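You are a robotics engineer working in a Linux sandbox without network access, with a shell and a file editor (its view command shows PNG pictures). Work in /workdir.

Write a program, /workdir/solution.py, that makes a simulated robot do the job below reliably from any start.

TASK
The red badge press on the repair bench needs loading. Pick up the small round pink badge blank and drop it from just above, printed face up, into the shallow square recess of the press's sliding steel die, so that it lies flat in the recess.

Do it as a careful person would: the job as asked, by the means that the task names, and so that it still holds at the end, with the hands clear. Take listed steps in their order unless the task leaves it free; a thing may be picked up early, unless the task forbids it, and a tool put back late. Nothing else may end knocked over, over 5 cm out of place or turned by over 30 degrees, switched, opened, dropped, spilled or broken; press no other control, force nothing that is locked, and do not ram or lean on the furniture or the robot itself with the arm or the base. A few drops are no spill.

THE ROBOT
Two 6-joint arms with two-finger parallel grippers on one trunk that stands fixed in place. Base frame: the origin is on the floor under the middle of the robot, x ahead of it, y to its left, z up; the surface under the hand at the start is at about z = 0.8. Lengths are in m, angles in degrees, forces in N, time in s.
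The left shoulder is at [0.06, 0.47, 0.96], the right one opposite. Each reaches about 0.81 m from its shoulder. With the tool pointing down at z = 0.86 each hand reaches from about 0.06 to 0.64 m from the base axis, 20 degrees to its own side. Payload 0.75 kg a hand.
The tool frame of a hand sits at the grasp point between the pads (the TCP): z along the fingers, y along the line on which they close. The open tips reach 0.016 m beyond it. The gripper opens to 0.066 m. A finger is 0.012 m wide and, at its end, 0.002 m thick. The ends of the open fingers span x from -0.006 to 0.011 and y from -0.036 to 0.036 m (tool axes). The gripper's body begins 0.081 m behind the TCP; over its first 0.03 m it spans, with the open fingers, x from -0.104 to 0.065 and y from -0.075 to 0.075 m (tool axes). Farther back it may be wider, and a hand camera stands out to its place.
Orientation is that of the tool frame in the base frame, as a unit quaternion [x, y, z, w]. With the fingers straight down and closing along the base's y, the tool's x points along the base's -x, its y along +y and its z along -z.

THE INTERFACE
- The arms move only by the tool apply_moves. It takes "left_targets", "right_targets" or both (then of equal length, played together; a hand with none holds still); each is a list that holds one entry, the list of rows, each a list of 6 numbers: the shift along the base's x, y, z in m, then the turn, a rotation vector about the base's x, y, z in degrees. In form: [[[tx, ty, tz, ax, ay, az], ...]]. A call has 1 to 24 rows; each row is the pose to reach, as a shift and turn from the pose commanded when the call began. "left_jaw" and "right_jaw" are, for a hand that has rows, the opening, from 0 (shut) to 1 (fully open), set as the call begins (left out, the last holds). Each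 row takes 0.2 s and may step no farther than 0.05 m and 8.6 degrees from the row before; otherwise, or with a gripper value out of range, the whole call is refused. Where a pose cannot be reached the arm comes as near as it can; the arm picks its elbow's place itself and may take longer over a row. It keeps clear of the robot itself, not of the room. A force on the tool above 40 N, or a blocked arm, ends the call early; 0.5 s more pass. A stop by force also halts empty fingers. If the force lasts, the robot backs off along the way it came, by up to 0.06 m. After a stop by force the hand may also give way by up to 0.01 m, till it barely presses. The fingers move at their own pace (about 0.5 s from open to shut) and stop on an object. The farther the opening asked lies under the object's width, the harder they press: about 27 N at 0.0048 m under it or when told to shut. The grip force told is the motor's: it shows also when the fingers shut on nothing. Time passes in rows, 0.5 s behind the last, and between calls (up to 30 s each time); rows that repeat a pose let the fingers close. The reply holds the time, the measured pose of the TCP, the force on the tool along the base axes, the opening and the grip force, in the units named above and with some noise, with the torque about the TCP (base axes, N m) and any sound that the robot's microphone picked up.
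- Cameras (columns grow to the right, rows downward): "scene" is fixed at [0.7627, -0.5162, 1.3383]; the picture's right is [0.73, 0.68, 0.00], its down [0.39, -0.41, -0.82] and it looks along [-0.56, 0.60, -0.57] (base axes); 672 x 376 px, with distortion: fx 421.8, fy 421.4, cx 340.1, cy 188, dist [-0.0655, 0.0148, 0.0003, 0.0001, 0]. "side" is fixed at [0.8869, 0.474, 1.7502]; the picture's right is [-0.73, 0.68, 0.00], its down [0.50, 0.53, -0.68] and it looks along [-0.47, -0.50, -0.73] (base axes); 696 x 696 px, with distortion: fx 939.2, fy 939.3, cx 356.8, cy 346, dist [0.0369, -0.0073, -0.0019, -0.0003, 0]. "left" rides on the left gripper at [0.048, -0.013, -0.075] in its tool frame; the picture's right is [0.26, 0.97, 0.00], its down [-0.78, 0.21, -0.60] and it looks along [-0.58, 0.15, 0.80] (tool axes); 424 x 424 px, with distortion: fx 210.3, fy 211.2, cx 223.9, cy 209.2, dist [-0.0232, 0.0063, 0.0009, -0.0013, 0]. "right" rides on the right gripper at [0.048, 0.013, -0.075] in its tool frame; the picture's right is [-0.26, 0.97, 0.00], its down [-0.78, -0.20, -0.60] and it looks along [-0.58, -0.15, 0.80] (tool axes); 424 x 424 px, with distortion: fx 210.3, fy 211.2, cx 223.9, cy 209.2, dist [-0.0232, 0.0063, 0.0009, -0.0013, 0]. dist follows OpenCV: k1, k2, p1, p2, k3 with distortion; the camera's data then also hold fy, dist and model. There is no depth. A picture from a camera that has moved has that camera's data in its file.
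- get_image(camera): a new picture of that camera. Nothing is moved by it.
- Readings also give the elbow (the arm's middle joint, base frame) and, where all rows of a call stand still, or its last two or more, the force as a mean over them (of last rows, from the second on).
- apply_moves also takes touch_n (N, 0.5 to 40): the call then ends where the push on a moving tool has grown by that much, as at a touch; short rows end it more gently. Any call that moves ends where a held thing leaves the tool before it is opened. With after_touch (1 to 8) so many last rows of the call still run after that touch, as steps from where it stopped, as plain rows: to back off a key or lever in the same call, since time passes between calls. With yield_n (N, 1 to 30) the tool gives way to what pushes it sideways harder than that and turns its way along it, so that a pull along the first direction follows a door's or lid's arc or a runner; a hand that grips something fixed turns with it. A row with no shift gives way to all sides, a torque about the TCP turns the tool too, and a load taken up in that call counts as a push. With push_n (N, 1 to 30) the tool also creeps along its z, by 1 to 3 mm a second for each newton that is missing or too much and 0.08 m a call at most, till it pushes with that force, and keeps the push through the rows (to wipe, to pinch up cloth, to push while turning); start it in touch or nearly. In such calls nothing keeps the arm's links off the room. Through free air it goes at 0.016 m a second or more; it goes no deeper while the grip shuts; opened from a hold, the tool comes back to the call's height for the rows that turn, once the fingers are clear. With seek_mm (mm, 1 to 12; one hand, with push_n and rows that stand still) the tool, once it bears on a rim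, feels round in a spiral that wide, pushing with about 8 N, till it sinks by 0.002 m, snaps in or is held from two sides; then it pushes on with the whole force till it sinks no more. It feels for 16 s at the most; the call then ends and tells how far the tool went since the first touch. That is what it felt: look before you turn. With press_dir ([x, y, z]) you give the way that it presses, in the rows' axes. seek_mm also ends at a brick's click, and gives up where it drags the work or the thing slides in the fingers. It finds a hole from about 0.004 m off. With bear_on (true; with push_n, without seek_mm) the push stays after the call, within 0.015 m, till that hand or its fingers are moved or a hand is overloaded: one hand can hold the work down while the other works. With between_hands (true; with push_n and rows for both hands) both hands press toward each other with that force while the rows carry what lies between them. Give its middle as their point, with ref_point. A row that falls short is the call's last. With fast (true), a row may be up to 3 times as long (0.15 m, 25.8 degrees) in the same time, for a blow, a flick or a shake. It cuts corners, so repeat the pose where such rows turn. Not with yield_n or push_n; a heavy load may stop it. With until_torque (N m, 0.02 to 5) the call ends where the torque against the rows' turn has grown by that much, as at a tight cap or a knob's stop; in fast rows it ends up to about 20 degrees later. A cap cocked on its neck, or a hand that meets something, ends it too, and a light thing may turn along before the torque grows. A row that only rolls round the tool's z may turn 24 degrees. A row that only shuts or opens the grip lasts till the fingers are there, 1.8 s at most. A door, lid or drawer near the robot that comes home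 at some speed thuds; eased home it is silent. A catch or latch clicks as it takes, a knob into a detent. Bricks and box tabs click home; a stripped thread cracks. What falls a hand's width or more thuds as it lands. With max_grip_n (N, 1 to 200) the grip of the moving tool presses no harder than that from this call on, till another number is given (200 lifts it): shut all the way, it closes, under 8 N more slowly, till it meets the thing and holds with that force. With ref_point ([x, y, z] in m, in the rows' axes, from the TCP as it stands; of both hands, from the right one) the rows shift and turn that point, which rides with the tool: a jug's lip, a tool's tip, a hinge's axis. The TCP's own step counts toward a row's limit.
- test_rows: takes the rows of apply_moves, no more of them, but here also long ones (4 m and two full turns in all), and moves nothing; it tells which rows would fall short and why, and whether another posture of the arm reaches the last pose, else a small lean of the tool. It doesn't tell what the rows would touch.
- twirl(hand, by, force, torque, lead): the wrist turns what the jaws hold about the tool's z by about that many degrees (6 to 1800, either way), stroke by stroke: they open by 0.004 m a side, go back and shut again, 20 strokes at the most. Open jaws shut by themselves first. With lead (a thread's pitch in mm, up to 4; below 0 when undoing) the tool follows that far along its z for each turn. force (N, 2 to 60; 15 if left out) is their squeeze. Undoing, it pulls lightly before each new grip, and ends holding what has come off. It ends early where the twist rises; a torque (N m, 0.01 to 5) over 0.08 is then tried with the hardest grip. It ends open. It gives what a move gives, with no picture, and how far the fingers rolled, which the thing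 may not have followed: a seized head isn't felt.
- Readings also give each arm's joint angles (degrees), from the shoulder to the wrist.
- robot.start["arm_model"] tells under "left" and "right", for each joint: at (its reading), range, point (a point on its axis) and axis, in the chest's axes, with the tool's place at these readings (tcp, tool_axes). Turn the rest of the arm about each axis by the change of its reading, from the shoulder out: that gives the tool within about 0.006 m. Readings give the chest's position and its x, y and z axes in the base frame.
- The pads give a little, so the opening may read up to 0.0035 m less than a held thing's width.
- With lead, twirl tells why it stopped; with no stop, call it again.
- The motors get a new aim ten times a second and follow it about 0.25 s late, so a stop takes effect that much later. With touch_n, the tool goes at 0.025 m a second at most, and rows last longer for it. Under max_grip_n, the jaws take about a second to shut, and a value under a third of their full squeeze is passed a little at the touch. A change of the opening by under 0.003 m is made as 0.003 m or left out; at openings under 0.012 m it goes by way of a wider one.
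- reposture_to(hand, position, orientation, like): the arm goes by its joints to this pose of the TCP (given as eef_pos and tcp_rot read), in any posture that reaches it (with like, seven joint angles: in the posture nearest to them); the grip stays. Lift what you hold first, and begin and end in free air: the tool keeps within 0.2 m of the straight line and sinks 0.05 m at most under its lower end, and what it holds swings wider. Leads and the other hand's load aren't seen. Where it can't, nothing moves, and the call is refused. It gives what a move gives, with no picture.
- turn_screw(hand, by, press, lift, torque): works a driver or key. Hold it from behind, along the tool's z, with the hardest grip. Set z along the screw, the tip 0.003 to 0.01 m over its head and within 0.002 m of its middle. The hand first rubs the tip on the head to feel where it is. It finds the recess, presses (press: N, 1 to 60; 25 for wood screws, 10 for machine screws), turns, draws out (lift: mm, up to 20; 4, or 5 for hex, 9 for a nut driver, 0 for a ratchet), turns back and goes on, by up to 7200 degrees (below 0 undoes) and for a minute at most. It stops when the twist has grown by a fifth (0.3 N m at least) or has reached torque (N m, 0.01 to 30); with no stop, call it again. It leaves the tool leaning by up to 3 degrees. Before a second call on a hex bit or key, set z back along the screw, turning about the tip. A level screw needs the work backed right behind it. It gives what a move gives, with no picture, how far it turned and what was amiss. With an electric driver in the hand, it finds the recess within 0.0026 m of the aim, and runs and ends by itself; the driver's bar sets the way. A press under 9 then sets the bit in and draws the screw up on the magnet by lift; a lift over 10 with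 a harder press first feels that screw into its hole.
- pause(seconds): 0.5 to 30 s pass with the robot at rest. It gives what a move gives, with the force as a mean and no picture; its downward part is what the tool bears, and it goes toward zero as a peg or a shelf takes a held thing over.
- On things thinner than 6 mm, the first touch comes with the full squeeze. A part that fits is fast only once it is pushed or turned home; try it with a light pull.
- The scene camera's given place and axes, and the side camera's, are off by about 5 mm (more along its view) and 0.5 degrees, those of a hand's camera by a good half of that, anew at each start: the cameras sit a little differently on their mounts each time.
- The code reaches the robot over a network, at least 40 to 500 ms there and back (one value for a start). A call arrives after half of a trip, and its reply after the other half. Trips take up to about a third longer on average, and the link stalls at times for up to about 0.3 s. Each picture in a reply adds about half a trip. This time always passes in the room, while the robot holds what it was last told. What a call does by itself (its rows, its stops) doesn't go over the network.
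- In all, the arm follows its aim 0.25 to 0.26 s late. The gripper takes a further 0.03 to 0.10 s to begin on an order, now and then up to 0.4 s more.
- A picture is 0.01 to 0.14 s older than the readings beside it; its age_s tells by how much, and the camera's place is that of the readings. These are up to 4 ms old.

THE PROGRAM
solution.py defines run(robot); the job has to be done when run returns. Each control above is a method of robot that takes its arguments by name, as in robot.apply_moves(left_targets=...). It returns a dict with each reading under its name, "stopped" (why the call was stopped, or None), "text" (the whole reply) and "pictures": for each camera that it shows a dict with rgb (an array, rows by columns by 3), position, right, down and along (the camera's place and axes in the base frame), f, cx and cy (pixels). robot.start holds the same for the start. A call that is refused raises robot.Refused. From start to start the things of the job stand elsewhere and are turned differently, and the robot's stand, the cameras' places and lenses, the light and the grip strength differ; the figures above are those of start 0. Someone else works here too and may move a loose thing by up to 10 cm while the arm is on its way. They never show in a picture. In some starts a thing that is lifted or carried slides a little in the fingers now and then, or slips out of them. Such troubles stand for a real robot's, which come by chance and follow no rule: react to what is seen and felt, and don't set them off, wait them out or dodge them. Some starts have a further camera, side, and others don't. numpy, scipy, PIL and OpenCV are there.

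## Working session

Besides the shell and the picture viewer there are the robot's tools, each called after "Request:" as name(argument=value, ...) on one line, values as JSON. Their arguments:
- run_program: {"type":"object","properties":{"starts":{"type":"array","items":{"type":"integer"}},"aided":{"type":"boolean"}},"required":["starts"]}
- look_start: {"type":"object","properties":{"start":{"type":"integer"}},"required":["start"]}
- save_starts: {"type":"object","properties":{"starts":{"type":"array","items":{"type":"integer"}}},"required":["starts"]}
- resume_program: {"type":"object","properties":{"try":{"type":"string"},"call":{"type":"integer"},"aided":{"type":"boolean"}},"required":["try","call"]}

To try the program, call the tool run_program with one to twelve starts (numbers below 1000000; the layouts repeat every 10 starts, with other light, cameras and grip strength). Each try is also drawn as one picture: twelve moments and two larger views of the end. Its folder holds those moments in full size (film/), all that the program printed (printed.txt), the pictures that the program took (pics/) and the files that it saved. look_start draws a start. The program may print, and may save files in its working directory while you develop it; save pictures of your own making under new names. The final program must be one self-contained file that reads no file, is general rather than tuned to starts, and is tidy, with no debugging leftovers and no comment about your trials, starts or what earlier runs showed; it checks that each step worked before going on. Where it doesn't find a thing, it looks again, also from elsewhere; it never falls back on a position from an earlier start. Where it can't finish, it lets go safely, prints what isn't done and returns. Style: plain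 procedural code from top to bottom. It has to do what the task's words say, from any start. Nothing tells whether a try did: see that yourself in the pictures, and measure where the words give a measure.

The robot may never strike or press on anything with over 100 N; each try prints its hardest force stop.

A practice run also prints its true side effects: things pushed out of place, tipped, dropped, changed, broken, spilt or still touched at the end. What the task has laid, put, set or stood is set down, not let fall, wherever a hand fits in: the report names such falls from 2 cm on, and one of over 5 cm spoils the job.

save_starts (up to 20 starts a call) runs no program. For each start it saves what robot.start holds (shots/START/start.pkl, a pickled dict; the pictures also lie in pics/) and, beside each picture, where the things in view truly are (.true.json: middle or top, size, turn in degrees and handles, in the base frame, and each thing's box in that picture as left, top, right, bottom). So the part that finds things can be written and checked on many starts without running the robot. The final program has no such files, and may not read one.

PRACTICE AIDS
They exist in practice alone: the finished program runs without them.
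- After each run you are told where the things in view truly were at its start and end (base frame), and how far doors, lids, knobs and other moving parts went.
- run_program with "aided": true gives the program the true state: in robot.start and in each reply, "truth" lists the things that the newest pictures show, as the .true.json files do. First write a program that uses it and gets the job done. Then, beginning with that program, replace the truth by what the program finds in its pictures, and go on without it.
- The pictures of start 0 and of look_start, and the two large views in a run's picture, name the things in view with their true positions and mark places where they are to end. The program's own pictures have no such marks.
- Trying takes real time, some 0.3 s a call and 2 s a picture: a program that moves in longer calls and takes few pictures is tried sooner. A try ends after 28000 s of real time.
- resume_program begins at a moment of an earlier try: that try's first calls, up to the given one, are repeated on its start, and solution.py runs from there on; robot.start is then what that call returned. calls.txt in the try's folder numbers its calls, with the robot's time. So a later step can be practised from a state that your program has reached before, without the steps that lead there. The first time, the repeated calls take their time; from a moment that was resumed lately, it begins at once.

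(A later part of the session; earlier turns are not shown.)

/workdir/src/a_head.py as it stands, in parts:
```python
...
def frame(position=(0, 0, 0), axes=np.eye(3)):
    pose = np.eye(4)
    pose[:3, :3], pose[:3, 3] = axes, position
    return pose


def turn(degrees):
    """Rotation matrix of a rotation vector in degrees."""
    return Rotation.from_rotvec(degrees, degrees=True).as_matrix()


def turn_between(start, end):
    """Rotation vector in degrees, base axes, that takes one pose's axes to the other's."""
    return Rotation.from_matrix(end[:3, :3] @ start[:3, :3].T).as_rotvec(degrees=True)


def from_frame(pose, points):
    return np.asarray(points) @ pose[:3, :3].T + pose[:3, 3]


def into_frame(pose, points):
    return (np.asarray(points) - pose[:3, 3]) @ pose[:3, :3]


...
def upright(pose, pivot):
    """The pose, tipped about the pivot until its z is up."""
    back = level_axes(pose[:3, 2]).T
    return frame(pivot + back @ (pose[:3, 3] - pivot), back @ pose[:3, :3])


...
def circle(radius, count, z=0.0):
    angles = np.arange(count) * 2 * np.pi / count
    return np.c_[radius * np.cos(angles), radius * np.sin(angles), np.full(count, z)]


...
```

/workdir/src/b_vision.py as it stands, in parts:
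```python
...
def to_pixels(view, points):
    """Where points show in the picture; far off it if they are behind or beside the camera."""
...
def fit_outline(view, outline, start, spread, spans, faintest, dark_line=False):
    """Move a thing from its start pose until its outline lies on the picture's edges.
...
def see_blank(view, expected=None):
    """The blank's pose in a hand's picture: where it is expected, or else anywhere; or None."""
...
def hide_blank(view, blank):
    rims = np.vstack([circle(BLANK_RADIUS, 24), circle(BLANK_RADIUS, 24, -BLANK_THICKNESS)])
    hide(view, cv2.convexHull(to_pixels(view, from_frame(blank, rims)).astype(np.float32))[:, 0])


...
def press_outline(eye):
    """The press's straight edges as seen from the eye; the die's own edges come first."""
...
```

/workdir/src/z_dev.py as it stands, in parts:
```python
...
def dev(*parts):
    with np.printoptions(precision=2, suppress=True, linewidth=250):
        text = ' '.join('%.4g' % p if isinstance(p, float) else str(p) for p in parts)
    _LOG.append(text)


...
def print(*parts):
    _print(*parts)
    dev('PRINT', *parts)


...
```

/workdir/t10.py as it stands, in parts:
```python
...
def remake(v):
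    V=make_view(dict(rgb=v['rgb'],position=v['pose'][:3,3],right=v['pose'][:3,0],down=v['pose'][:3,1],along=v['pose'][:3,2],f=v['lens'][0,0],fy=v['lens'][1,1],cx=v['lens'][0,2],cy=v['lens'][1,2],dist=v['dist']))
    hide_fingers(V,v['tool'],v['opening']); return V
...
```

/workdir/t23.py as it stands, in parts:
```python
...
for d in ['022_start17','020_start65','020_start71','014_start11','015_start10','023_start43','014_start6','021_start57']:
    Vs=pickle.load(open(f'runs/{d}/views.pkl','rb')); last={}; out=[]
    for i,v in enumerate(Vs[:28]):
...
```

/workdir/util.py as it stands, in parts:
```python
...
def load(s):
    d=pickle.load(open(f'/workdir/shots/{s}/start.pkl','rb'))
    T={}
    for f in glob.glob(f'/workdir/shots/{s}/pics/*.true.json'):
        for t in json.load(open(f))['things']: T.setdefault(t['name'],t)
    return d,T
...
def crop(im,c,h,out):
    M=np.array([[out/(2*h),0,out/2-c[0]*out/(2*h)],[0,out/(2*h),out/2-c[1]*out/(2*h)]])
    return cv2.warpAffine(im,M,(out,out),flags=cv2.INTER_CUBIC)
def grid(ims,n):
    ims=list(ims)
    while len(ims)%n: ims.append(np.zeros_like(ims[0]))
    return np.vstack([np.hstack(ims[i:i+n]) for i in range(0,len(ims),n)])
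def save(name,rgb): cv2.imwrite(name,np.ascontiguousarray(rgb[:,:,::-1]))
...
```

Request:
run_program(starts=[100,101,102,103,104,105,106,107,108,109,110,111])

```text
start 100: the program ran to its end; ended at 166 s after 107 calls; force stops 0; side effects: none; picture: runs/024_start100/film.png
truly, at the start (base frame, m): badge blank middle [0.47, -0.202, 0.802], turned 85.0 degrees; badge press die cup top [0.41, 0.11, 0.837], turned 0.0 degrees; badge press die middle [0.41, 0.105, 0.829], slid to 0.0 (shut 0.0, open 0.115); badge press ram middle [0.41, 0.225, 0.9], slid to 0.0 (shut 0.0, open 0.029); badge press lever middle [0.41, 0.189, 1.139], turned to -0.0 degrees (shut 0.0, open 55.0); badge press middle [0.41, 0.19, 0.895], turned 0.0 degrees; flat batteries tray middle [0.56, 0.095, 0.808], turned -90.0 degrees; battery tester bay spring middle [0.545, -0.046, 0.827], slid to -0.0 (shut 0.0, open 0.003); solder reel middle [0.56, 0.23, 0.813], turned -90.0 degrees; battery tester test button middle [0.57, -0.084, 0.829], slid to -0.0 (shut 0.0, open 0.002); battery tester middle [0.585, -0.065, 0.816], turned -90.0 degrees; brass tip cleaner middle [0.67, 0.21, 0.815], turned -90.0 degrees; battery middle [0.69, 0.101, 0.811], turned -90.0 degrees; battery middle [0.69, 0.067, 0.811], turned -90.0 degrees; battery middle [0.69, 0.033, 0.811], turned -90.0 degrees; battery tray middle [0.69, 0.05, 0.807], turned -90.0 degrees
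truly, at the end (base frame, m): badge blank middle [0.41, 0.11, 0.839], turned 161.0 degrees; badge press die cup top [0.41, 0.11, 0.837], turned 0.0 degrees; badge press ram middle [0.41, 0.225, 0.9], slid to 0.0 (shut 0.0, open 0.029); badge press middle [0.41, 0.19, 0.895], turned 0.0 degrees; badge press die middle [0.41, 0.105, 0.829], slid to 0.0 (shut 0.0, open 0.115); badge press lever middle [0.41, 0.189, 1.139], turned to -0.0 degrees (shut 0.0, open 55.0); solder reel middle [0.56, 0.23, 0.813], turned -90.0 degrees; yellow patch cable middle [0.601, -0.26, 0.804]; grey patch cable middle [0.601, -0.41, 0.804]; flat batteries tray middle [0.56, 0.095, 0.808], turned -90.0 degrees; pedal board middle [0.58, 0.37, 0.81], turned -95.0 degrees; battery tester test button middle [0.57, -0.084, 0.829], slid to -0.0 (shut 0.0, open 0.002); battery tester bay spring middle [0.545, -0.046, 0.827], slid to -0.0 (shut 0.0, open 0.003); battery tester middle [0.585, -0.065, 0.816], turned -90.0 degrees
truly, parts that move: badge press die slides from 0 (shut) to 115 (open) mm: 0 at the start, 0 to 0 on the way, 0 at the end; badge press ram slides from 0 (shut) to 29 (open) mm: 0 at the start, 0 to 0 on the way, 0 at the end; badge press lever turns from 0 (shut) to 55 (open) degrees: -0 at the start, -0 to -0 on the way, -0 at the end; battery tester bay spring slides from 0 (shut) to 3 (open) mm: -0 at the start, -0 to -0 on the way, -0 at the end; battery tester test button slides from 0 (shut) to 2 (open) mm: -0 at the start, -0 to -0 on the way, -0 at the end
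Trying again: the right arm stopped: stopped in row 5 (right hand): the held thing left the tool; the commanded pose is now the measured one.
Trying again: the blank is no longer in the hand.
Trying again: the blank is not where it was seen.
Trying again: the left arm stopped: stopped in row 10 (left hand): the held thing left the tool; the commanded pose is now the measured one.
Trying again: the blank is no longer in the hand.
The blank lies flat in the die's recess, printed face up.

start 101: the simulator could not run this start; take another

start 102: the program ran to its end; ended at 143 s after 96 calls; force stops 0; side effects: none; picture: runs/024_start102/film.png
truly, at the start (base frame, m): badge blank middle [0.489, -0.161, 0.802], turned -28.0 degrees; badge press die cup top [0.41, 0.11, 0.837], turned 0.0 degrees; badge press lever middle [0.41, 0.189, 1.139], turned to -0.0 degrees (shut 0.0, open 55.0); badge press ram middle [0.41, 0.225, 0.9], slid to 0.0 (shut 0.0, open 0.029); badge press die middle [0.41, 0.105, 0.829], slid to 0.0 (shut 0.0, open 0.115); badge press middle [0.41, 0.19, 0.895], turned 0.0 degrees; flat batteries tray middle [0.56, 0.095, 0.808], turned -90.0 degrees; battery tester bay spring middle [0.545, -0.046, 0.827], slid to -0.0 (shut 0.0, open 0.003); solder reel middle [0.56, 0.23, 0.813], turned -90.0 degrees; field recorder battery lid middle [0.563, -0.79, 0.836], turned to -0.0 degrees (shut 0.0, open 110.0); battery tester test button middle [0.57, -0.084, 0.829], slid to -0.0 (shut 0.0, open 0.002); battery tester middle [0.585, -0.065, 0.816], turned -90.0 degrees; cassette middle [0.57, -0.61, 0.804], turned -98.0 degrees; brass tip cleaner middle [0.67, 0.21, 0.815], turned -90.0 degrees; field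 recorder middle [0.632, -0.79, 0.816], turned -90.0 degrees; battery middle [0.69, 0.101, 0.811], turned -90.0 degrees
truly, at the end (base frame, m): badge blank middle [0.41, 0.11, 0.839], turned 53.0 degrees; badge press die cup top [0.41, 0.11, 0.837], turned 0.0 degrees; badge press ram middle [0.41, 0.225, 0.9], slid to 0.0 (shut 0.0, open 0.029); badge press middle [0.41, 0.19, 0.895], turned 0.0 degrees; badge press die middle [0.41, 0.105, 0.829], slid to 0.0 (shut 0.0, open 0.115); badge press lever middle [0.41, 0.189, 1.139], turned to -0.0 degrees (shut 0.0, open 55.0); solder reel middle [0.56, 0.23, 0.813], turned -90.0 degrees; yellow patch cable middle [0.601, -0.26, 0.804]; grey patch cable middle [0.601, -0.41, 0.804]; flat batteries tray middle [0.56, 0.095, 0.808], turned -90.0 degrees; battery tester test button middle [0.57, -0.084, 0.829], slid to -0.0 (shut 0.0, open 0.002); battery tester bay spring middle [0.545, -0.046, 0.827], slid to -0.0 (shut 0.0, open 0.003); pedal board middle [0.58, 0.37, 0.81], turned -95.0 degrees; battery tester middle [0.585, -0.065, 0.816], turned -90.0 degrees
truly, parts that move: badge press lever turns from 0 (shut) to 55 (open) degrees: -0 at the start, -0 to -0 on the way, -0 at the end; badge press ram slides from 0 (shut) to 29 (open) mm: 0 at the start, 0 to 0 on the way, 0 at the end; badge press die slides from 0 (shut) to 115 (open) mm: 0 at the start, 0 to 0 on the way, 0 at the end; battery tester bay spring slides from 0 (shut) to 3 (open) mm: -0 at the start, -0 to -0 on the way, -0 at the end; field recorder battery lid turns from 0 (shut) to 110 (open) degrees: -0 at the start, -0 to -0 on the way, -0 at the end; battery tester test button slides from 0 (shut) to 2 (open) mm: -0 at the start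, -0 to -0 on the way, -0 at the end
Trying again: the right arm stopped: stopped in row 6 (right hand): the held thing left the tool; the commanded pose is now the measured one.
Trying again: the blank is no longer in the hand.
Trying again: the right arm stopped: stopped in row 15 (right hand): the held thing left the tool; the commanded pose is now the measured one.
Trying again: the blank is no longer in the hand.
The blank lies flat in the die's recess, printed face up.

start 103: the program ran to its end; ended at 98 s after 45 calls; force stops 0; side effects: none; picture: runs/024_start103/film.png
truly, at the start (base frame, m): badge blank middle [0.419, -0.006, 0.802], turned 175.0 degrees; badge press die cup top [0.41, 0.11, 0.837], turned 0.0 degrees; badge press lever middle [0.41, 0.189, 1.139], turned to -0.0 degrees (shut 0.0, open 55.0); badge press ram middle [0.41, 0.225, 0.9], slid to 0.0 (shut 0.0, open 0.029); badge press die middle [0.41, 0.105, 0.829], slid to 0.0 (shut 0.0, open 0.115); battery tester test button middle [0.57, -0.084, 0.829], slid to -0.0 (shut 0.0, open 0.002); badge press middle [0.41, 0.19, 0.895], turned 0.0 degrees; battery tester middle [0.585, -0.065, 0.816], turned -90.0 degrees; flat batteries tray middle [0.56, 0.095, 0.808], turned -90.0 degrees; yellow patch cable middle [0.601, -0.26, 0.804]; solder reel middle [0.56, 0.23, 0.813], turned -90.0 degrees; battery middle [0.69, -0.001, 0.811], turned -90.0 degrees; battery middle [0.69, 0.033, 0.811], turned -90.0 degrees; felt bench block middle [0.715, -0.055, 0.812], turned -90.0 degrees; battery tray middle [0.69, 0.05, 0.807], turned -90.0 degrees; battery middle [0.69, 0.067, 0.811], turned -90.0 degrees
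truly, at the end (base frame, m): badge blank middle [0.41, 0.111, 0.839], turned -158.0 degrees; badge press die cup top [0.41, 0.11, 0.837], turned 0.0 degrees; badge press ram middle [0.41, 0.225, 0.9], slid to 0.0 (shut 0.0, open 0.029); badge press middle [0.41, 0.19, 0.895], turned 0.0 degrees; badge press die middle [0.41, 0.105, 0.829], slid to 0.0 (shut 0.0, open 0.115); badge press lever middle [0.41, 0.189, 1.139], turned to -0.0 degrees (shut 0.0, open 55.0); solder reel middle [0.56, 0.23, 0.813], turned -90.0 degrees; yellow patch cable middle [0.601, -0.26, 0.804]; grey patch cable middle [0.601, -0.41, 0.804]; flat batteries tray middle [0.56, 0.095, 0.808], turned -90.0 degrees; battery tester test button middle [0.57, -0.084, 0.829], slid to -0.0 (shut 0.0, open 0.002); pedal board middle [0.58, 0.37, 0.81], turned -95.0 degrees; battery tester middle [0.585, -0.065, 0.816], turned -90.0 degrees
truly, parts that move: badge press lever turns from 0 (shut) to 55 (open) degrees: -0 at the start, -0 to -0 on the way, -0 at the end; badge press ram slides from 0 (shut) to 29 (open) mm: 0 at the start, 0 to 0 on the way, 0 at the end; badge press die slides from 0 (shut) to 115 (open) mm: 0 at the start, 0 to 0 on the way, 0 at the end; battery tester test button slides from 0 (shut) to 2 (open) mm: -0 at the start, -0 to -0 on the way, -0 at the end; battery tester bay spring slides from 0 (shut) to 3 (open) mm: -0 at the start, -0 to -0 on the way, -0 at the end
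Trying again: the blank is not where it was seen.
The blank lies flat in the die's recess, printed face up.

start 104: the program ran to its end; ended at 146 s after 77 calls; force stops 0; side effects: none; picture: runs/024_start104/film.png
truly, at the start (base frame, m): badge blank middle [0.51, -0.015, 0.802], turned -116.0 degrees; badge press die cup top [0.46, 0.11, 0.837], turned 0.0 degrees; badge press lever middle [0.46, 0.189, 1.139], turned to -0.0 degrees (shut 0.0, open 55.0); badge press ram middle [0.46, 0.225, 0.9], slid to 0.0 (shut 0.0, open 0.029); field recorder battery lid middle [0.613, -0.79, 0.836], turned to -0.0 degrees (shut 0.0, open 110.0); badge press middle [0.46, 0.19, 0.895], turned 0.0 degrees; cassette middle [0.62, -0.61, 0.804], turned -98.0 degrees; badge press die middle [0.46, 0.105, 0.829], slid to 0.0 (shut 0.0, open 0.115); field recorder middle [0.682, -0.79, 0.816], turned -90.0 degrees; field recorder power button middle [0.712, -0.76, 0.835], slid to -0.0 (shut 0.0, open 0.002); field recorder rec button middle [0.712, -0.79, 0.835], slid to -0.0 (shut 0.0, open 0.002); field recorder play button middle [0.712, -0.82, 0.835], slid to -0.0 (shut 0.0, open 0.002); cassette middle [0.73, -0.6, 0.804], turned -84.0 degrees
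truly, at the end (base frame, m): badge blank middle [0.46, 0.11, 0.839], turned -76.0 degrees; badge press die cup top [0.46, 0.11, 0.837], turned 0.0 degrees; badge press ram middle [0.46, 0.225, 0.9], slid to 0.0 (shut 0.0, open 0.029); badge press middle [0.46, 0.19, 0.895], turned 0.0 degrees; badge press die middle [0.46, 0.105, 0.829], slid to 0.0 (shut 0.0, open 0.115); badge press lever middle [0.46, 0.189, 1.139], turned to -0.0 degrees (shut 0.0, open 55.0); solder reel middle [0.61, 0.23, 0.813], turned -90.0 degrees; flat batteries tray middle [0.61, 0.095, 0.808], turned -90.0 degrees; pedal board middle [0.63, 0.37, 0.81], turned -95.0 degrees; yellow patch cable middle [0.651, -0.26, 0.804]; grey patch cable middle [0.651, -0.41, 0.804]; battery tester bay spring middle [0.595, -0.046, 0.827], slid to -0.0 (shut 0.0, open 0.003); battery tester test button middle [0.62, -0.084, 0.829], slid to -0.0 (shut 0.0, open 0.002)
truly, parts that move: badge press lever turns from 0 (shut) to 55 (open) degrees: -0 at the start, -0 to -0 on the way, -0 at the end; badge press ram slides from 0 (shut) to 29 (open) mm: 0 at the start, 0 to 0 on the way, 0 at the end; field recorder battery lid turns from 0 (shut) to 110 (open) degrees: -0 at the start, -0 to -0 on the way, -0 at the end; badge press die slides from 0 (shut) to 115 (open) mm: 0 at the start, 0 to 0 on the way, 0 at the end; field recorder power button slides from 0 (shut) to 2 (open) mm: -0 at the start, -0 to -0 on the way, -0 at the end; field recorder rec button slides from 0 (shut) to 2 (open) mm: -0 at the start, -0 to -0 on the way, -0 at the end; field recorder play button slides from 0 (shut) to 2 (open) mm: -0 at the start, -0 to -0 on the way, -0 at the end; battery tester bay spring slides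 from 0 (shut) to 3 (open) mm: -0 at the start, -0 to -0 on the way, -0 at the end
Trying again: the blank is not where it was seen.
The blank lies flat in the die's recess, printed face up.

start 105: the program ran to its end; ended at 75 s after 44 calls; force stops 0; side effects: none; picture: runs/024_start105/film.png
truly, at the start (base frame, m): badge blank middle [0.307, -0.093, 0.802], turned 93.0 degrees; badge press die cup top [0.41, 0.11, 0.837], turned 0.0 degrees; badge press ram middle [0.41, 0.225, 0.9], slid to 0.0 (shut 0.0, open 0.029); badge press lever middle [0.41, 0.189, 1.139], turned to -0.0 degrees (shut 0.0, open 55.0); badge press die middle [0.41, 0.105, 0.829], slid to 0.0 (shut 0.0, open 0.115); badge press middle [0.41, 0.19, 0.895], turned 0.0 degrees; flat batteries tray middle [0.56, 0.095, 0.808], turned -90.0 degrees; solder reel middle [0.56, 0.23, 0.813], turned -90.0 degrees; battery tester bay spring middle [0.545, -0.046, 0.827], slid to -0.0 (shut 0.0, open 0.003); battery tester test button middle [0.57, -0.084, 0.829], slid to -0.0 (shut 0.0, open 0.002); battery tester middle [0.585, -0.065, 0.816], turned -90.0 degrees; brass tip cleaner middle [0.67, 0.21, 0.815], turned -90.0 degrees; yellow patch cable middle [0.601, -0.26, 0.804]; pedal board middle [0.58, 0.37, 0.81], turned -95.0 degrees; battery middle [0.69, 0.101, 0.811], turned -90.0 degrees; battery middle [0.69, 0.067, 0.811], turned -90.0 degrees
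truly, at the end (base frame, m): badge blank middle [0.409, 0.111, 0.839], turned 140.0 degrees; badge press die cup top [0.41, 0.11, 0.837], turned 0.0 degrees; badge press ram middle [0.41, 0.225, 0.9], slid to 0.0 (shut 0.0, open 0.029); badge press middle [0.41, 0.19, 0.895], turned 0.0 degrees; badge press die middle [0.41, 0.105, 0.829], slid to 0.0 (shut 0.0, open 0.115); badge press lever middle [0.41, 0.189, 1.139], turned to -0.0 degrees (shut 0.0, open 55.0); solder reel middle [0.56, 0.23, 0.813], turned -90.0 degrees; yellow patch cable middle [0.601, -0.26, 0.804]; grey patch cable middle [0.601, -0.41, 0.804]; flat batteries tray middle [0.56, 0.095, 0.808], turned -90.0 degrees; battery tester test button middle [0.57, -0.084, 0.829], slid to -0.0 (shut 0.0, open 0.002); battery tester bay spring middle [0.545, -0.046, 0.827], slid to -0.0 (shut 0.0, open 0.003); pedal board middle [0.58, 0.37, 0.81], turned -95.0 degrees; battery tester middle [0.585, -0.065, 0.816], turned -90.0 degrees
truly, parts that move: badge press ram slides from 0 (shut) to 29 (open) mm: 0 at the start, 0 to 0 on the way, 0 at the end; badge press lever turns from 0 (shut) to 55 (open) degrees: -0 at the start, -0 to -0 on the way, -0 at the end; badge press die slides from 0 (shut) to 115 (open) mm: 0 at the start, 0 to 0 on the way, 0 at the end; battery tester bay spring slides from 0 (shut) to 3 (open) mm: -0 at the start, -0 to -0 on the way, -0 at the end; battery tester test button slides from 0 (shut) to 2 (open) mm: -0 at the start, -0 to -0 on the way, -0 at the end
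The blank lies flat in the die's recess, printed face up.

start 106: the program ran to its end; ended at 102 s after 58 calls; force stops 0; side effects: none; picture: runs/024_start106/film.png
truly, at the start (base frame, m): badge blank middle [0.371, -0.101, 0.802], turned -2.0 degrees; badge press die cup top [0.41, 0.11, 0.837], turned 0.0 degrees; badge press ram middle [0.41, 0.225, 0.9], slid to 0.0 (shut 0.0, open 0.029); badge press lever middle [0.41, 0.189, 1.139], turned to -0.0 degrees (shut 0.0, open 55.0); badge press die middle [0.41, 0.105, 0.829], slid to 0.0 (shut 0.0, open 0.115); badge press middle [0.41, 0.19, 0.895], turned 0.0 degrees; flat batteries tray middle [0.56, 0.095, 0.808], turned -90.0 degrees; battery tester bay spring middle [0.545, -0.046, 0.827], slid to -0.0 (shut 0.0, open 0.003); solder reel middle [0.56, 0.23, 0.813], turned -90.0 degrees; battery tester test button middle [0.57, -0.084, 0.829], slid to -0.0 (shut 0.0, open 0.002); battery tester middle [0.585, -0.065, 0.816], turned -90.0 degrees; yellow patch cable middle [0.601, -0.26, 0.804]; brass tip cleaner middle [0.67, 0.21, 0.815], turned -90.0 degrees; pedal board middle [0.58, 0.37, 0.81], turned -95.0 degrees; battery middle [0.69, 0.101, 0.811], turned -90.0 degrees; battery middle [0.69, 0.067, 0.811], turned -90.0 degrees
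truly, at the end (base frame, m): badge blank middle [0.411, 0.11, 0.839], turned 66.0 degrees; badge press die cup top [0.41, 0.11, 0.837], turned 0.0 degrees; badge press ram middle [0.41, 0.225, 0.9], slid to 0.0 (shut 0.0, open 0.029); badge press middle [0.41, 0.19, 0.895], turned 0.0 degrees; badge press die middle [0.41, 0.105, 0.829], slid to 0.0 (shut 0.0, open 0.115); badge press lever middle [0.41, 0.189, 1.139], turned to -0.0 degrees (shut 0.0, open 55.0); solder reel middle [0.56, 0.23, 0.813], turned -90.0 degrees; yellow patch cable middle [0.601, -0.26, 0.804]; grey patch cable middle [0.601, -0.41, 0.804]; flat batteries tray middle [0.56, 0.095, 0.808], turned -90.0 degrees; battery tester test button middle [0.57, -0.084, 0.829], slid to -0.0 (shut 0.0, open 0.002); battery tester bay spring middle [0.545, -0.046, 0.827], slid to -0.0 (shut 0.0, open 0.003); pedal board middle [0.58, 0.37, 0.81], turned -95.0 degrees; battery tester middle [0.585, -0.065, 0.816], turned -90.0 degrees
truly, parts that move: badge press ram slides from 0 (shut) to 29 (open) mm: 0 at the start, 0 to 0 on the way, 0 at the end; badge press lever turns from 0 (shut) to 55 (open) degrees: -0 at the start, -0 to -0 on the way, -0 at the end; badge press die slides from 0 (shut) to 115 (open) mm: 0 at the start, 0 to 0 on the way, 0 at the end; battery tester bay spring slides from 0 (shut) to 3 (open) mm: -0 at the start, -0 to -0 on the way, -0 at the end; battery tester test button slides from 0 (shut) to 2 (open) mm: -0 at the start, -0 to -0 on the way, -0 at the end
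The blank lies flat in the die's recess, printed face up.

start 107: the program ran to its end; ended at 127 s after 79 calls; force stops 0; side effects: none; picture: runs/024_start107/film.png
truly, at the start (base frame, m): badge blank middle [0.394, 0.029, 0.802], turned 73.0 degrees; badge press die cup top [0.41, 0.16, 0.837], turned 0.0 degrees; badge press lever middle [0.41, 0.239, 1.139], turned to -0.0 degrees (shut 0.0, open 55.0); badge press ram middle [0.41, 0.275, 0.9], slid to 0.0 (shut 0.0, open 0.029); battery tester bay spring middle [0.545, 0.004, 0.827], slid to -0.0 (shut 0.0, open 0.003); badge press die middle [0.41, 0.155, 0.829], slid to 0.0 (shut 0.0, open 0.115); battery tester test button middle [0.57, -0.034, 0.829], slid to -0.0 (shut 0.0, open 0.002); battery tester middle [0.585, -0.015, 0.816], turned -90.0 degrees; badge press middle [0.41, 0.24, 0.895], turned 0.0 degrees; flat batteries tray middle [0.56, 0.145, 0.808], turned -90.0 degrees; yellow patch cable middle [0.601, -0.21, 0.804]; battery middle [0.69, 0.049, 0.811], turned -90.0 degrees; battery middle [0.69, 0.083, 0.811], turned -90.0 degrees; solder reel middle [0.56, 0.28, 0.813], turned -90.0 degrees; felt bench block middle [0.715, -0.005, 0.812], turned -90.0 degrees; battery tray middle [0.69, 0.1, 0.807], turned -90.0 degrees
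truly, at the end (base frame, m): badge blank middle [0.409, 0.16, 0.839], turned 139.0 degrees; badge press die cup top [0.41, 0.16, 0.837], turned 0.0 degrees; badge press ram middle [0.41, 0.275, 0.9], slid to 0.0 (shut 0.0, open 0.029); badge press middle [0.41, 0.24, 0.895], turned 0.0 degrees; badge press die middle [0.41, 0.155, 0.829], slid to 0.0 (shut 0.0, open 0.115); badge press lever middle [0.41, 0.239, 1.139], turned to -0.0 degrees (shut 0.0, open 55.0); solder reel middle [0.56, 0.28, 0.813], turned -90.0 degrees; grey patch cable middle [0.601, -0.36, 0.804]; yellow patch cable middle [0.601, -0.21, 0.804]; flat batteries tray middle [0.56, 0.145, 0.808], turned -90.0 degrees; pedal board middle [0.58, 0.42, 0.81], turned -95.0 degrees; cassette middle [0.57, -0.56, 0.804], turned -98.0 degrees; battery tester test button middle [0.57, -0.034, 0.829], slid to -0.0 (shut 0.0, open 0.002)
truly, parts that move: badge press lever turns from 0 (shut) to 55 (open) degrees: -0 at the start, -0 to -0 on the way, -0 at the end; badge press ram slides from 0 (shut) to 29 (open) mm: 0 at the start, 0 to 0 on the way, 0 at the end; battery tester bay spring slides from 0 (shut) to 3 (open) mm: -0 at the start, -0 to -0 on the way, -0 at the end; badge press die slides from 0 (shut) to 115 (open) mm: 0 at the start, 0 to 0 on the way, 0 at the end; battery tester test button slides from 0 (shut) to 2 (open) mm: -0 at the start, -0 to -0 on the way, -0 at the end
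Trying again: the blank is not where it was seen.
The blank lies flat in the die's recess, printed face up.

start 108: the program ran to its end; ended at 116 s after 59 calls; force stops 0; side effects: none; picture: runs/024_start108/film.png
truly, at the start (base frame, m): badge blank middle [0.407, -0.06, 0.802], turned -91.0 degrees; badge press die cup top [0.41, 0.16, 0.837], turned 0.0 degrees; badge press lever middle [0.41, 0.239, 1.139], turned to -0.0 degrees (shut 0.0, open 55.0); badge press ram middle [0.41, 0.275, 0.9], slid to 0.0 (shut 0.0, open 0.029); badge press die middle [0.41, 0.155, 0.829], slid to 0.0 (shut 0.0, open 0.115); badge press middle [0.41, 0.24, 0.895], turned 0.0 degrees; battery tester bay spring middle [0.545, 0.004, 0.827], slid to -0.0 (shut 0.0, open 0.003); battery tester test button middle [0.57, -0.034, 0.829], slid to -0.0 (shut 0.0, open 0.002); battery tester middle [0.585, -0.015, 0.816], turned -90.0 degrees; yellow patch cable middle [0.601, -0.21, 0.804]; grey patch cable middle [0.601, -0.36, 0.804]; flat batteries tray middle [0.56, 0.145, 0.808], turned -90.0 degrees; solder reel middle [0.56, 0.28, 0.813], turned -90.0 degrees; battery middle [0.69, 0.049, 0.811], turned -90.0 degrees; felt bench block middle [0.715, -0.005, 0.812], turned -90.0 degrees; yellow patch plug middle [0.74, -0.185, 0.807], turned -97.0 degrees
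truly, at the end (base frame, m): badge blank middle [0.41, 0.161, 0.839], turned -26.0 degrees; badge press die cup top [0.41, 0.16, 0.837], turned 0.0 degrees; badge press ram middle [0.41, 0.275, 0.9], slid to 0.0 (shut 0.0, open 0.029); badge press middle [0.41, 0.24, 0.895], turned 0.0 degrees; badge press die middle [0.41, 0.155, 0.829], slid to 0.0 (shut 0.0, open 0.115); badge press lever middle [0.41, 0.239, 1.139], turned to -0.0 degrees (shut 0.0, open 55.0); solder reel middle [0.56, 0.28, 0.813], turned -90.0 degrees; grey patch cable middle [0.601, -0.36, 0.804]; yellow patch cable middle [0.601, -0.21, 0.804]; flat batteries tray middle [0.56, 0.145, 0.808], turned -90.0 degrees; pedal board middle [0.58, 0.42, 0.81], turned -95.0 degrees; cassette middle [0.57, -0.56, 0.804], turned -98.0 degrees; battery tester test button middle [0.57, -0.034, 0.829], slid to -0.0 (shut 0.0, open 0.002); battery tester bay spring middle [0.545, 0.004, 0.827], slid to -0.0 (shut 0.0, open 0.003)
truly, parts that move: badge press lever turns from 0 (shut) to 55 (open) degrees: -0 at the start, -0 to -0 on the way, -0 at the end; badge press ram slides from 0 (shut) to 29 (open) mm: 0 at the start, 0 to 0 on the way, 0 at the end; badge press die slides from 0 (shut) to 115 (open) mm: 0 at the start, 0 to 0 on the way, 0 at the end; battery tester bay spring slides from 0 (shut) to 3 (open) mm: -0 at the start, -0 to -0 on the way, -0 at the end; battery tester test button slides from 0 (shut) to 2 (open) mm: -0 at the start, -0 to -0 on the way, -0 at the end
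The blank lies flat in the die's recess, printed face up.

start 109: the program ran to its end; ended at 97 s after 58 calls; force stops 0; side effects: none; picture: runs/024_start109/film.png
truly, at the start (base frame, m): badge blank middle [0.503, -0.177, 0.802], turned -148.0 degrees; badge press die cup top [0.46, 0.06, 0.837], turned 0.0 degrees; badge press lever middle [0.46, 0.139, 1.139], turned to -0.0 degrees (shut 0.0, open 55.0); badge press ram middle [0.46, 0.175, 0.9], slid to 0.0 (shut 0.0, open 0.029); badge press die middle [0.46, 0.055, 0.829], slid to 0.0 (shut 0.0, open 0.115); badge press middle [0.46, 0.14, 0.895], turned 0.0 degrees; battery tester bay spring middle [0.595, -0.096, 0.827], slid to -0.0 (shut 0.0, open 0.003); battery tester test button middle [0.62, -0.134, 0.829], slid to -0.0 (shut 0.0, open 0.002); flat batteries tray middle [0.61, 0.045, 0.808], turned -90.0 degrees; solder reel middle [0.61, 0.18, 0.813], turned -90.0 degrees; battery tester middle [0.635, -0.115, 0.816], turned -90.0 degrees
truly, at the end (base frame, m): badge blank middle [0.459, 0.06, 0.839], turned -74.0 degrees; badge press die cup top [0.46, 0.06, 0.837], turned 0.0 degrees; badge press ram middle [0.46, 0.175, 0.9], slid to 0.0 (shut 0.0, open 0.029); badge press middle [0.46, 0.14, 0.895], turned 0.0 degrees; badge press die middle [0.46, 0.055, 0.829], slid to 0.0 (shut 0.0, open 0.115); badge press lever middle [0.46, 0.139, 1.139], turned to -0.0 degrees (shut 0.0, open 55.0); solder reel middle [0.61, 0.18, 0.813], turned -90.0 degrees; flat batteries tray middle [0.61, 0.045, 0.808], turned -90.0 degrees; pedal board middle [0.63, 0.32, 0.81], turned -95.0 degrees; yellow patch cable middle [0.651, -0.31, 0.804]; battery tester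 bay spring middle [0.595, -0.096, 0.827], slid to -0.0 (shut 0.0, open 0.003); battery tester test button middle [0.62, -0.134, 0.829], slid to -0.0 (shut 0.0, open 0.002); grey patch cable middle [0.651, -0.46, 0.804]
truly, parts that move: badge press lever turns from 0 (shut) to 55 (open) degrees: -0 at the start, -0 to -0 on the way, -0 at the end; badge press ram slides from 0 (shut) to 29 (open) mm: 0 at the start, 0 to 0 on the way, 0 at the end; badge press die slides from 0 (shut) to 115 (open) mm: 0 at the start, 0 to 0 on the way, 0 at the end; battery tester bay spring slides from 0 (shut) to 3 (open) mm: -0 at the start, -0 to -0 on the way, -0 at the end; battery tester test button slides from 0 (shut) to 2 (open) mm: -0 at the start, -0 to -0 on the way, -0 at the end
The blank lies flat in the die's recess, printed face up.

start 110: the program ran to its end; ended at 151 s after 74 calls; force stops 0; side effects: none; picture: runs/024_start110/film.png
truly, at the start (base frame, m): badge blank middle [0.47, -0.202, 0.802], turned 85.0 degrees; badge press die cup top [0.41, 0.11, 0.837], turned 0.0 degrees; badge press lever middle [0.41, 0.189, 1.139], turned to -0.0 degrees (shut 0.0, open 55.0); badge press ram middle [0.41, 0.225, 0.9], slid to 0.0 (shut 0.0, open 0.029); badge press die middle [0.41, 0.105, 0.829], slid to 0.0 (shut 0.0, open 0.115); badge press middle [0.41, 0.19, 0.895], turned 0.0 degrees; battery tester bay spring middle [0.545, -0.046, 0.827], slid to -0.0 (shut 0.0, open 0.003); battery tester test button middle [0.57, -0.084, 0.829], slid to -0.0 (shut 0.0, open 0.002); battery tester middle [0.585, -0.065, 0.816], turned -90.0 degrees; yellow patch cable middle [0.601, -0.26, 0.804]; flat batteries tray middle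 [0.56, 0.095, 0.808], turned -90.0 degrees; solder reel middle [0.56, 0.23, 0.813], turned -90.0 degrees; grey patch cable middle [0.601, -0.41, 0.804]; battery middle [0.69, -0.001, 0.811], turned -90.0 degrees; felt bench block middle [0.715, -0.055, 0.812], turned -90.0 degrees
truly, at the end (base frame, m): badge blank middle [0.41, 0.11, 0.839], turned 159.0 degrees; badge press die cup top [0.41, 0.11, 0.837], turned 0.0 degrees; badge press ram middle [0.41, 0.225, 0.9], slid to 0.0 (shut 0.0, open 0.029); badge press middle [0.41, 0.19, 0.895], turned 0.0 degrees; badge press die middle [0.41, 0.105, 0.829], slid to 0.0 (shut 0.0, open 0.115); badge press lever middle [0.41, 0.189, 1.139], turned to -0.0 degrees (shut 0.0, open 55.0); solder reel middle [0.56, 0.23, 0.813], turned -90.0 degrees; yellow patch cable middle [0.601, -0.26, 0.804]; grey patch cable middle [0.601, -0.41, 0.804]; flat batteries tray middle [0.56, 0.095, 0.808], turned -90.0 degrees; pedal board middle [0.58, 0.37, 0.81], turned -95.0 degrees; battery tester test button middle [0.57, -0.084, 0.829], slid to -0.0 (shut 0.0, open 0.002); battery tester bay spring middle [0.545, -0.046, 0.827], slid to -0.0 (shut 0.0, open 0.003); battery tester middle [0.585, -0.065, 0.816], turned -90.0 degrees
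truly, parts that move: badge press lever turns from 0 (shut) to 55 (open) degrees: -0 at the start, -0 to -0 on the way, -0 at the end; badge press ram slides from 0 (shut) to 29 (open) mm: 0 at the start, 0 to 0 on the way, 0 at the end; badge press die slides from 0 (shut) to 115 (open) mm: 0 at the start, 0 to 0 on the way, 0 at the end; battery tester bay spring slides from 0 (shut) to 3 (open) mm: -0 at the start, -0 to -0 on the way, -0 at the end; battery tester test button slides from 0 (shut) to 2 (open) mm: -0 at the start, -0 to -0 on the way, -0 at the end
Trying again: the right arm stopped: stopped in row 16 (right hand): the held thing left the tool; the commanded pose is now the measured one.
Trying again: the blank is no longer in the hand.
The blank lies flat in the die's recess, printed face up.

start 111: the program ran to its end; ended at 152 s after 92 calls; force stops 0; side effects: none; picture: runs/024_start111/film.png
truly, at the start (base frame, m): badge blank middle [0.352, -0.094, 0.802], turned -146.0 degrees; badge press die cup top [0.41, 0.11, 0.837], turned 0.0 degrees; badge press ram middle [0.41, 0.225, 0.9], slid to 0.0 (shut 0.0, open 0.029); badge press lever middle [0.41, 0.189, 1.139], turned to -0.0 degrees (shut 0.0, open 55.0); badge press die middle [0.41, 0.105, 0.829], slid to 0.0 (shut 0.0, open 0.115); badge press middle [0.41, 0.19, 0.895], turned 0.0 degrees; flat batteries tray middle [0.56, 0.095, 0.808], turned -90.0 degrees; battery tester bay spring middle [0.545, -0.046, 0.827], slid to -0.0 (shut 0.0, open 0.003); solder reel middle [0.56, 0.23, 0.813], turned -90.0 degrees; battery tester test button middle [0.57, -0.084, 0.829], slid to -0.0 (shut 0.0, open 0.002); battery tester middle [0.585,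 -0.065, 0.816], turned -90.0 degrees; yellow patch cable middle [0.601, -0.26, 0.804]; brass tip cleaner middle [0.67, 0.21, 0.815], turned -90.0 degrees; pedal board middle [0.58, 0.37, 0.81], turned -95.0 degrees; battery middle [0.69, 0.101, 0.811], turned -90.0 degrees; battery middle [0.69, 0.067, 0.811], turned -90.0 degrees
truly, at the end (base frame, m): badge blank middle [0.41, 0.109, 0.839], turned -83.0 degrees; badge press die cup top [0.41, 0.11, 0.837], turned 0.0 degrees; badge press ram middle [0.41, 0.225, 0.9], slid to 0.0 (shut 0.0, open 0.029); badge press middle [0.41, 0.19, 0.895], turned 0.0 degrees; badge press die middle [0.41, 0.105, 0.829], slid to 0.0 (shut 0.0, open 0.115); badge press lever middle [0.41, 0.189, 1.139], turned to -0.0 degrees (shut 0.0, open 55.0); solder reel middle [0.56, 0.23, 0.813], turned -90.0 degrees; yellow patch cable middle [0.601, -0.26, 0.804]; flat batteries tray middle [0.56, 0.095, 0.808], turned -90.0 degrees; grey patch cable middle [0.601, -0.41, 0.804]; pedal board middle [0.58, 0.37, 0.81], turned -95.0 degrees; battery tester test button middle [0.57, -0.084, 0.829], slid to -0.0 (shut 0.0, open 0.002); battery tester bay spring middle [0.545, -0.046, 0.827], slid to -0.0 (shut 0.0, open 0.003); battery tester middle [0.585, -0.065, 0.816], turned -90.0 degrees
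truly, parts that move: badge press ram slides from 0 (shut) to 29 (open) mm: 0 at the start, 0 to 0 on the way, 0 at the end; badge press lever turns from 0 (shut) to 55 (open) degrees: -0 at the start, -0 to -0 on the way, -0 at the end; badge press die slides from 0 (shut) to 115 (open) mm: 0 at the start, 0 to 0 on the way, 0 at the end; battery tester bay spring slides from 0 (shut) to 3 (open) mm: -0 at the start, -0 to -0 on the way, -0 at the end; battery tester test button slides from 0 (shut) to 2 (open) mm: -0 at the start, -0 to -0 on the way, -0 at the end
Trying again: the left arm stopped: stopped in row 11 (left hand): the held thing left the tool; the commanded pose is now the measured one.
Trying again: the blank is no longer in the hand.
Trying again: something keeps the fingers from getting down beside the blank.
The blank lies flat in the die's recess, printed face up.
```

```bash
cd /workdir && python - <<'E'
import glob,re,numpy as np
rows=[]
for d in sorted(glob.glob('runs/01[4-6]_*')+glob.glob('runs/02*_*')):
    cur=None
    for l in open(d+'/dev.txt'):
        l=l.strip()
        if l.startswith('grip'): cur=dict(d=d[5:],hand='L' if 'left' in l else 'R',lean=l.split('[')[0].split()[-1],held=[],slip=False); rows.append(cur)
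        elif cur and l.startswith('held'): cur['held'].append(np.array(re.findall(r'\[(.*?)\]',l)[0].split()+[l.split()[-1]],float))
        elif cur and l.startswith('call') and 'left the tool' in l: cur['slip']=True
rows=[r for r in rows if r['held']]
for r in rows:
    if r['slip']: print(r['d'],r['hand'],r['lean'],len(r['held']),r['held'][0],r['held'][-1][:3])
N=[r for r in rows if not r['slip']]
print(len(rows),sum(r['slip'] for r in rows),'L',sum(r['hand']=='L' for r in rows),sum(r['hand']=='L' and r['slip'] for r in rows))
print(np.percentile([r['held'][0] for r in N if r['lean']=='0'],[5,25,50,75,95],axis=0).round(4))
E
grep -n -B12 -A12 "something keeps" runs/024_start111/dev.txt | grep -v follow | cut -c1-140
```

```text
015_start12 R 0 1 [ 5.31   -0.25   11.87    0.0367] [ 5.31 -0.25 11.87]
016_start33 L 0 2 [ 4.36    0.02   14.81    0.0367] [ 4.37  0.02 14.77]
021_start37 L 0 2 [ 4.8     0.02   11.45    0.0366] [ 4.8   0.02 11.45]
022_start17 L 0 1 [ 4.3     0.07   11.82    0.0372] [ 4.3   0.07 11.82]
022_start17 L 0 2 [ 4.96    0.11   12.81    0.0367] [ 4.95  0.12 12.86]
023_start40 R 0 1 [ 6.13   -0.1    11.88    0.0367] [ 6.13 -0.1  11.88]
023_start40 L 9 1 [ 4.590e+00 -1.000e-02  1.269e+01  3.670e-02] [ 4.590e+00 -1.000e-02  1.269e+01]
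024_start100 R 0 1 [ 4.06   -0.18   11.4     0.0364] [ 4.06 -0.18 11.4 ]
024_start100 L 0 2 [ 3.57    0.23   11.46    0.0367] [ 3.58  0.22 11.45]
024_start102 R 0 1 [ 5.65   -0.22   12.18    0.0365] [ 5.65 -0.22 12.18]
024_start102 R 0 1 [ 6.77   -0.23   11.91    0.0365] [ 6.77 -0.23 11.91]
024_start110 R 0 1 [ 4.47   -0.24   11.4     0.0365] [ 4.47 -0.24 11.4 ]
024_start111 L 0 1 [ 4.48    0.02   11.63    0.0366] [ 4.48  0.02 11.63]
120 13 L 84 7
[[ 3.084  -0.214  10.012   0.0365]
 [ 3.84   -0.02   11.56    0.0367]
 [ 4.41    0.08   11.7     0.0371]
 [ 4.85    0.16   12.03    0.0373]
 [ 5.818   0.246  13.092   0.0375]]
166-   call 83 t 137.9 F [11.0, -10.2, 8.0] w 0.0565 1.6  
168-VIEW 38 left call 84 
169-  down [ 1.69  1.33 -2.96] [ 0.32  0.55 -0.17]
170-   call 85 t 140.4 F [-6.9, 5.5, 1.3] w 0.0561 0  
172-VIEW 39 left call 86 
173-  down [-0.41  1.99 -3.19] [ 0.42  0.38 -0.17]
174-   call 87 t 142.8 F [0.2, -1.3, 9.4] w 0.0566 1.8  
176-VIEW 40 left call 88 
177-  down [-0.68  2.44 -3.13] [ 0.74  0.78 -0.19]
178:PRINT Trying again: something keeps the fingers from getting down beside the blank.
179-   call 89 t 145.4 F [2.4, -1.7, 0.2] w 0.0561 0  
181-VIEW 41 left call 90 
182-VIEW 42 left call 91 
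183-  lies [ 0.17 -0.86 -2.64] [-0.06 -0.17]
184-go_to 4 room 4.787
185-   call 92 t 152 F [0.8, 0.2, 1.3] w 0.0561 0  
187-PRINT The blank lies flat in the die's recess, printed face up.
```

```bash
cd /workdir && grep -nE "^grip|lies|PRINT|over die|  blank" runs/024_start111/dev.txt | cut -c1-110 | tail -22; cat > t24.py <<'E'
from t11 import *
import sys
d=sys.argv[1]; Vs=pickle.load(open(f'runs/{d}/views.pkl','rb')); ims=[]
for i in map(int,sys.argv[2:]):
    im=Vs[i]['rgb'].copy(); im=cv2.resize(im,(300,300),interpolation=cv2.INTER_AREA); cv2.putText(im,str(i),(3,15),0,0.5,(255,255,255),1); ims.append(im)
save('m_a.png',grid(ims,min(4,len(ims))))
E
grep -n VIEW runs/024_start111/dev.txt | tail -22 | tr '\n' ' '; python t24.py 024_start111 30 31 32 33 36 38 40 42
```

```text
84:PRINT Trying again: the left arm stopped: stopped in row 11 (left hand): the held thing left the tool; the 
86:PRINT Trying again: the blank is no longer in the hand.
91:grip 0.9831 left -10.68 0 [-112.9   -60.21  -35.79] [4.   1.81]
96:  blank [296.41  54.05 807.42] [3.7  2.37] miss [ 3.9  -0.22  1.45] [-0.55 -0.26  0.26]
99:  blank [296.15  54.07 807.38] [3.92 2.4 ] miss [1.73 0.13 1.38] [-0.24  0.04  0.01]
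103:  blank [298.92  55.27 807.79] [3.79 2.22] miss [ 2.34  1.86 -0.1 ] [ 0.27 -0.35  0.12]
106:  blank [298.75  55.27 807.85] [3.67 2.21] miss [-0.17  0.35 -0.23] [ 0.04 -0.46 -0.33]
120:  over die [-59.64   0.65  10.55] tilt 4.402 die [405.51 110.   838.44] [-2.45  3.84 -2.27]
125:  over die [-3.29 -0.88  6.35] tilt 1.264 die [407.32 111.38 842.61] [-3.41  3.46 -2.67]
129:  over die [-0.2  -1.82  3.79] tilt 0.5465 die [407.92 111.99 842.73] [-3.33  3.46 -2.67]
133:  over die [-0.88  0.86  4.32] tilt 0.9361 die [407.43 111.87 842.86] [-3.38  3.43 -2.58]
137:  over die [ 0.72 -0.68  4.29] tilt 0.519 die [407.63 111.67 842.95] [-3.35  3.38 -2.69]
141:  over die [ 0.3  -0.36  3.79] tilt 0.5502 die [407.77 111.89 842.84] [-3.3   3.33 -2.64]
148:  lies [ 1.14 -0.81 -3.51] [ 4.13 -0.6 ]
149:grip 74.86 left -5.882 0 [ 1.43 -0.85  0.48] [ 4.1  -0.79]
154:  blank [405.11 109.64 843.87] [4.29 3.2 ] miss [-3.52  2.14  4.27] [-4.46 -0.11  0.14]
158:  blank [405.47 108.9  844.03] [3.49 3.45] miss [ 1.31 -0.37 -0.07] [-0.22 -0.91  0.35]
162:  blank [408.1  111.   844.34] [3.32 3.11] miss [1.28 2.33 1.87] [ 0.38 -0.3   0.19]
165:  blank [407.72 110.75 844.32] [3.23 3.32] miss [ 0.28  0.16 -0.24] [ 0.02 -0.73 -0.13]
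178:PRINT Trying again: something keeps the fingers from getting down beside the blank.
183:  lies [ 0.17 -0.86 -2.64] [-0.06 -0.17]
187:PRINT The blank lies flat in the die's recess, printed face up.
98:VIEW 21 left call 49  102:VIEW 22 left call 51  105:VIEW 23 left call 53  109:VIEW 24 left call 55  114:VIEW 25 left call 58  118:VIEW 26 left call 60  123:VIEW 27 left call 62  127:VIEW 28 left call 64  131:VIEW 29 left call 66  135:VIEW 30 left call 68  139:VIEW 31 left call 70  146:VIEW 32 left call 73  147:VIEW 33 left call 74  153:VIEW 34 left call 76  157:VIEW 35 left call 78  161:VIEW 36 left call 80  164:VIEW 37 left call 82  168:VIEW 38 left call 84  172:VIEW 39 left call 86  176:VIEW 40 left call 88  181:VIEW 41 left call 90  182:VIEW 42 left call 91  
```

View /workdir/m_a.png

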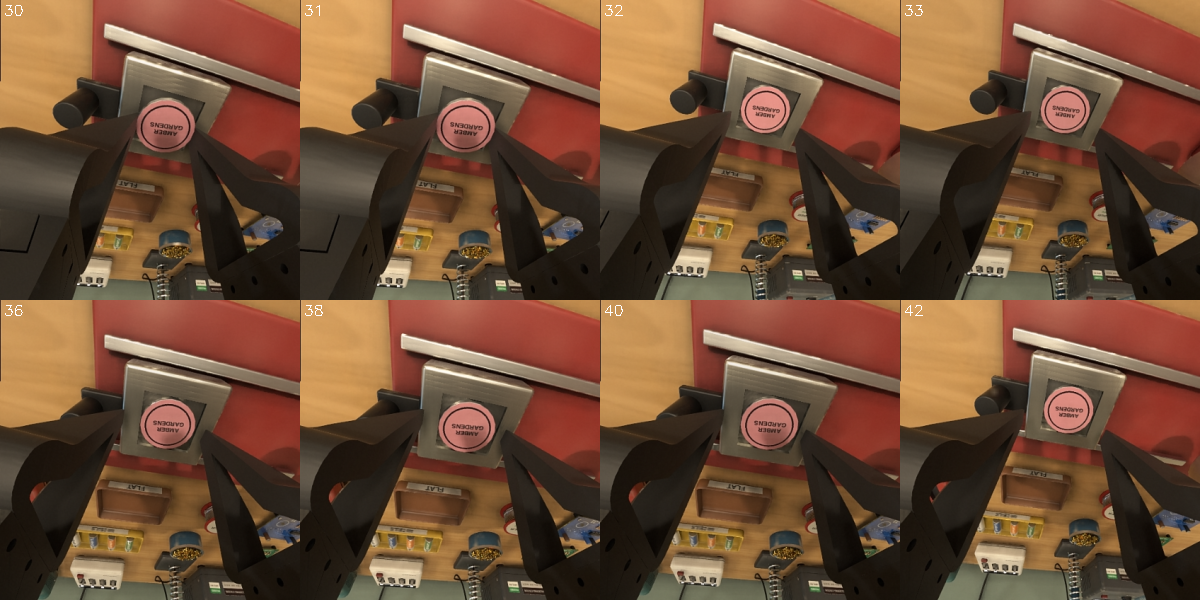

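```bash
cd /workdir && grep -nE "^press|^rough" runs/024_start111/dev.txt; cat > t25.py <<'E'
from t11 import *
d='024_start111'
Vs=pickle.load(open(f'runs/{d}/views.pkl','rb'))
L=[l for l in open(f'runs/{d}/dev.txt') if l.startswith('press')][0]
import re
a,b=[np.array(x.split(),float) for x in re.findall(r'\[(.*?)\]',L)]
P=upright(frame(a/1e3,turn(b)),Vs[4]['tool'][:3,3]); print(P[:3,3])
ims=[]
for i in (33,42):
    V=remake(Vs[i]); B=see_blank(V); hide_blank(V,B)
    st=P
    for k,spans in enumerate([(8,5,3,2,2),(5,3,2,2),(5,3,2,2)]):
        st,ins,m=fit_outline(V,press_outline,st,np.array([0.005, 0.005, 0.005, 3, 3, 3]),spans,1.5)
        print(i,st[:3,3]*1e3,turn_between(np.eye(4),st).round(1),ins.sum(),(m<.7).sum(),(m<.4).sum(),(m[:66]<.7).sum(),ins[:66].sum())
        if k==0 or k==2 and i==33:
            c=to_pixels(V,st[:3,3])+[0,-30]; S=400/280; im=crop(Vs[i]['rgb'],c,140,400).copy()
            pts=press_outline(into_frame(st,V['pose'][:3,3]))[0]
            for q,mm,s in zip(to_pixels(V,from_frame(st,pts)),m,ins):
                if s: cv2.circle(im,((q-c)*S+200).round().astype(int),1,(0,255,0) if mm<.7 else (0,0,255),-1)
            ims.append(im)
save('m_a.png',grid(ims,3))
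E
python t25.py
```

```text
3:rough press [394. 104. 840.] 0 0.5765
11:rough press [394. 104. 840.] 0 0.521
16:press [405.16 107.85 836.03] [-2.37  4.02 -2.65]
[0.4087 0.1098 0.8424]
33 [405.2366 111.2296 843.8707] [-4.  -0.7 -2.7] 119 76 63 26 51
33 [405.2346 111.2322 843.877 ] [-4.  -0.7 -2.7] 119 77 63 26 51
33 [405.2347 111.2322 843.8767] [-4.  -0.7 -2.7] 119 77 63 26 51
42 [406.7801 111.4366 842.6337] [-3.2  3.4 -2.8] 105 103 94 45 45
42 [406.7807 111.4377 842.6332] [-3.2  3.4 -2.8] 105 103 94 45 45
42 [406.7807 111.4376 842.633 ] [-3.2  3.4 -2.8] 105 103 94 45 45
```

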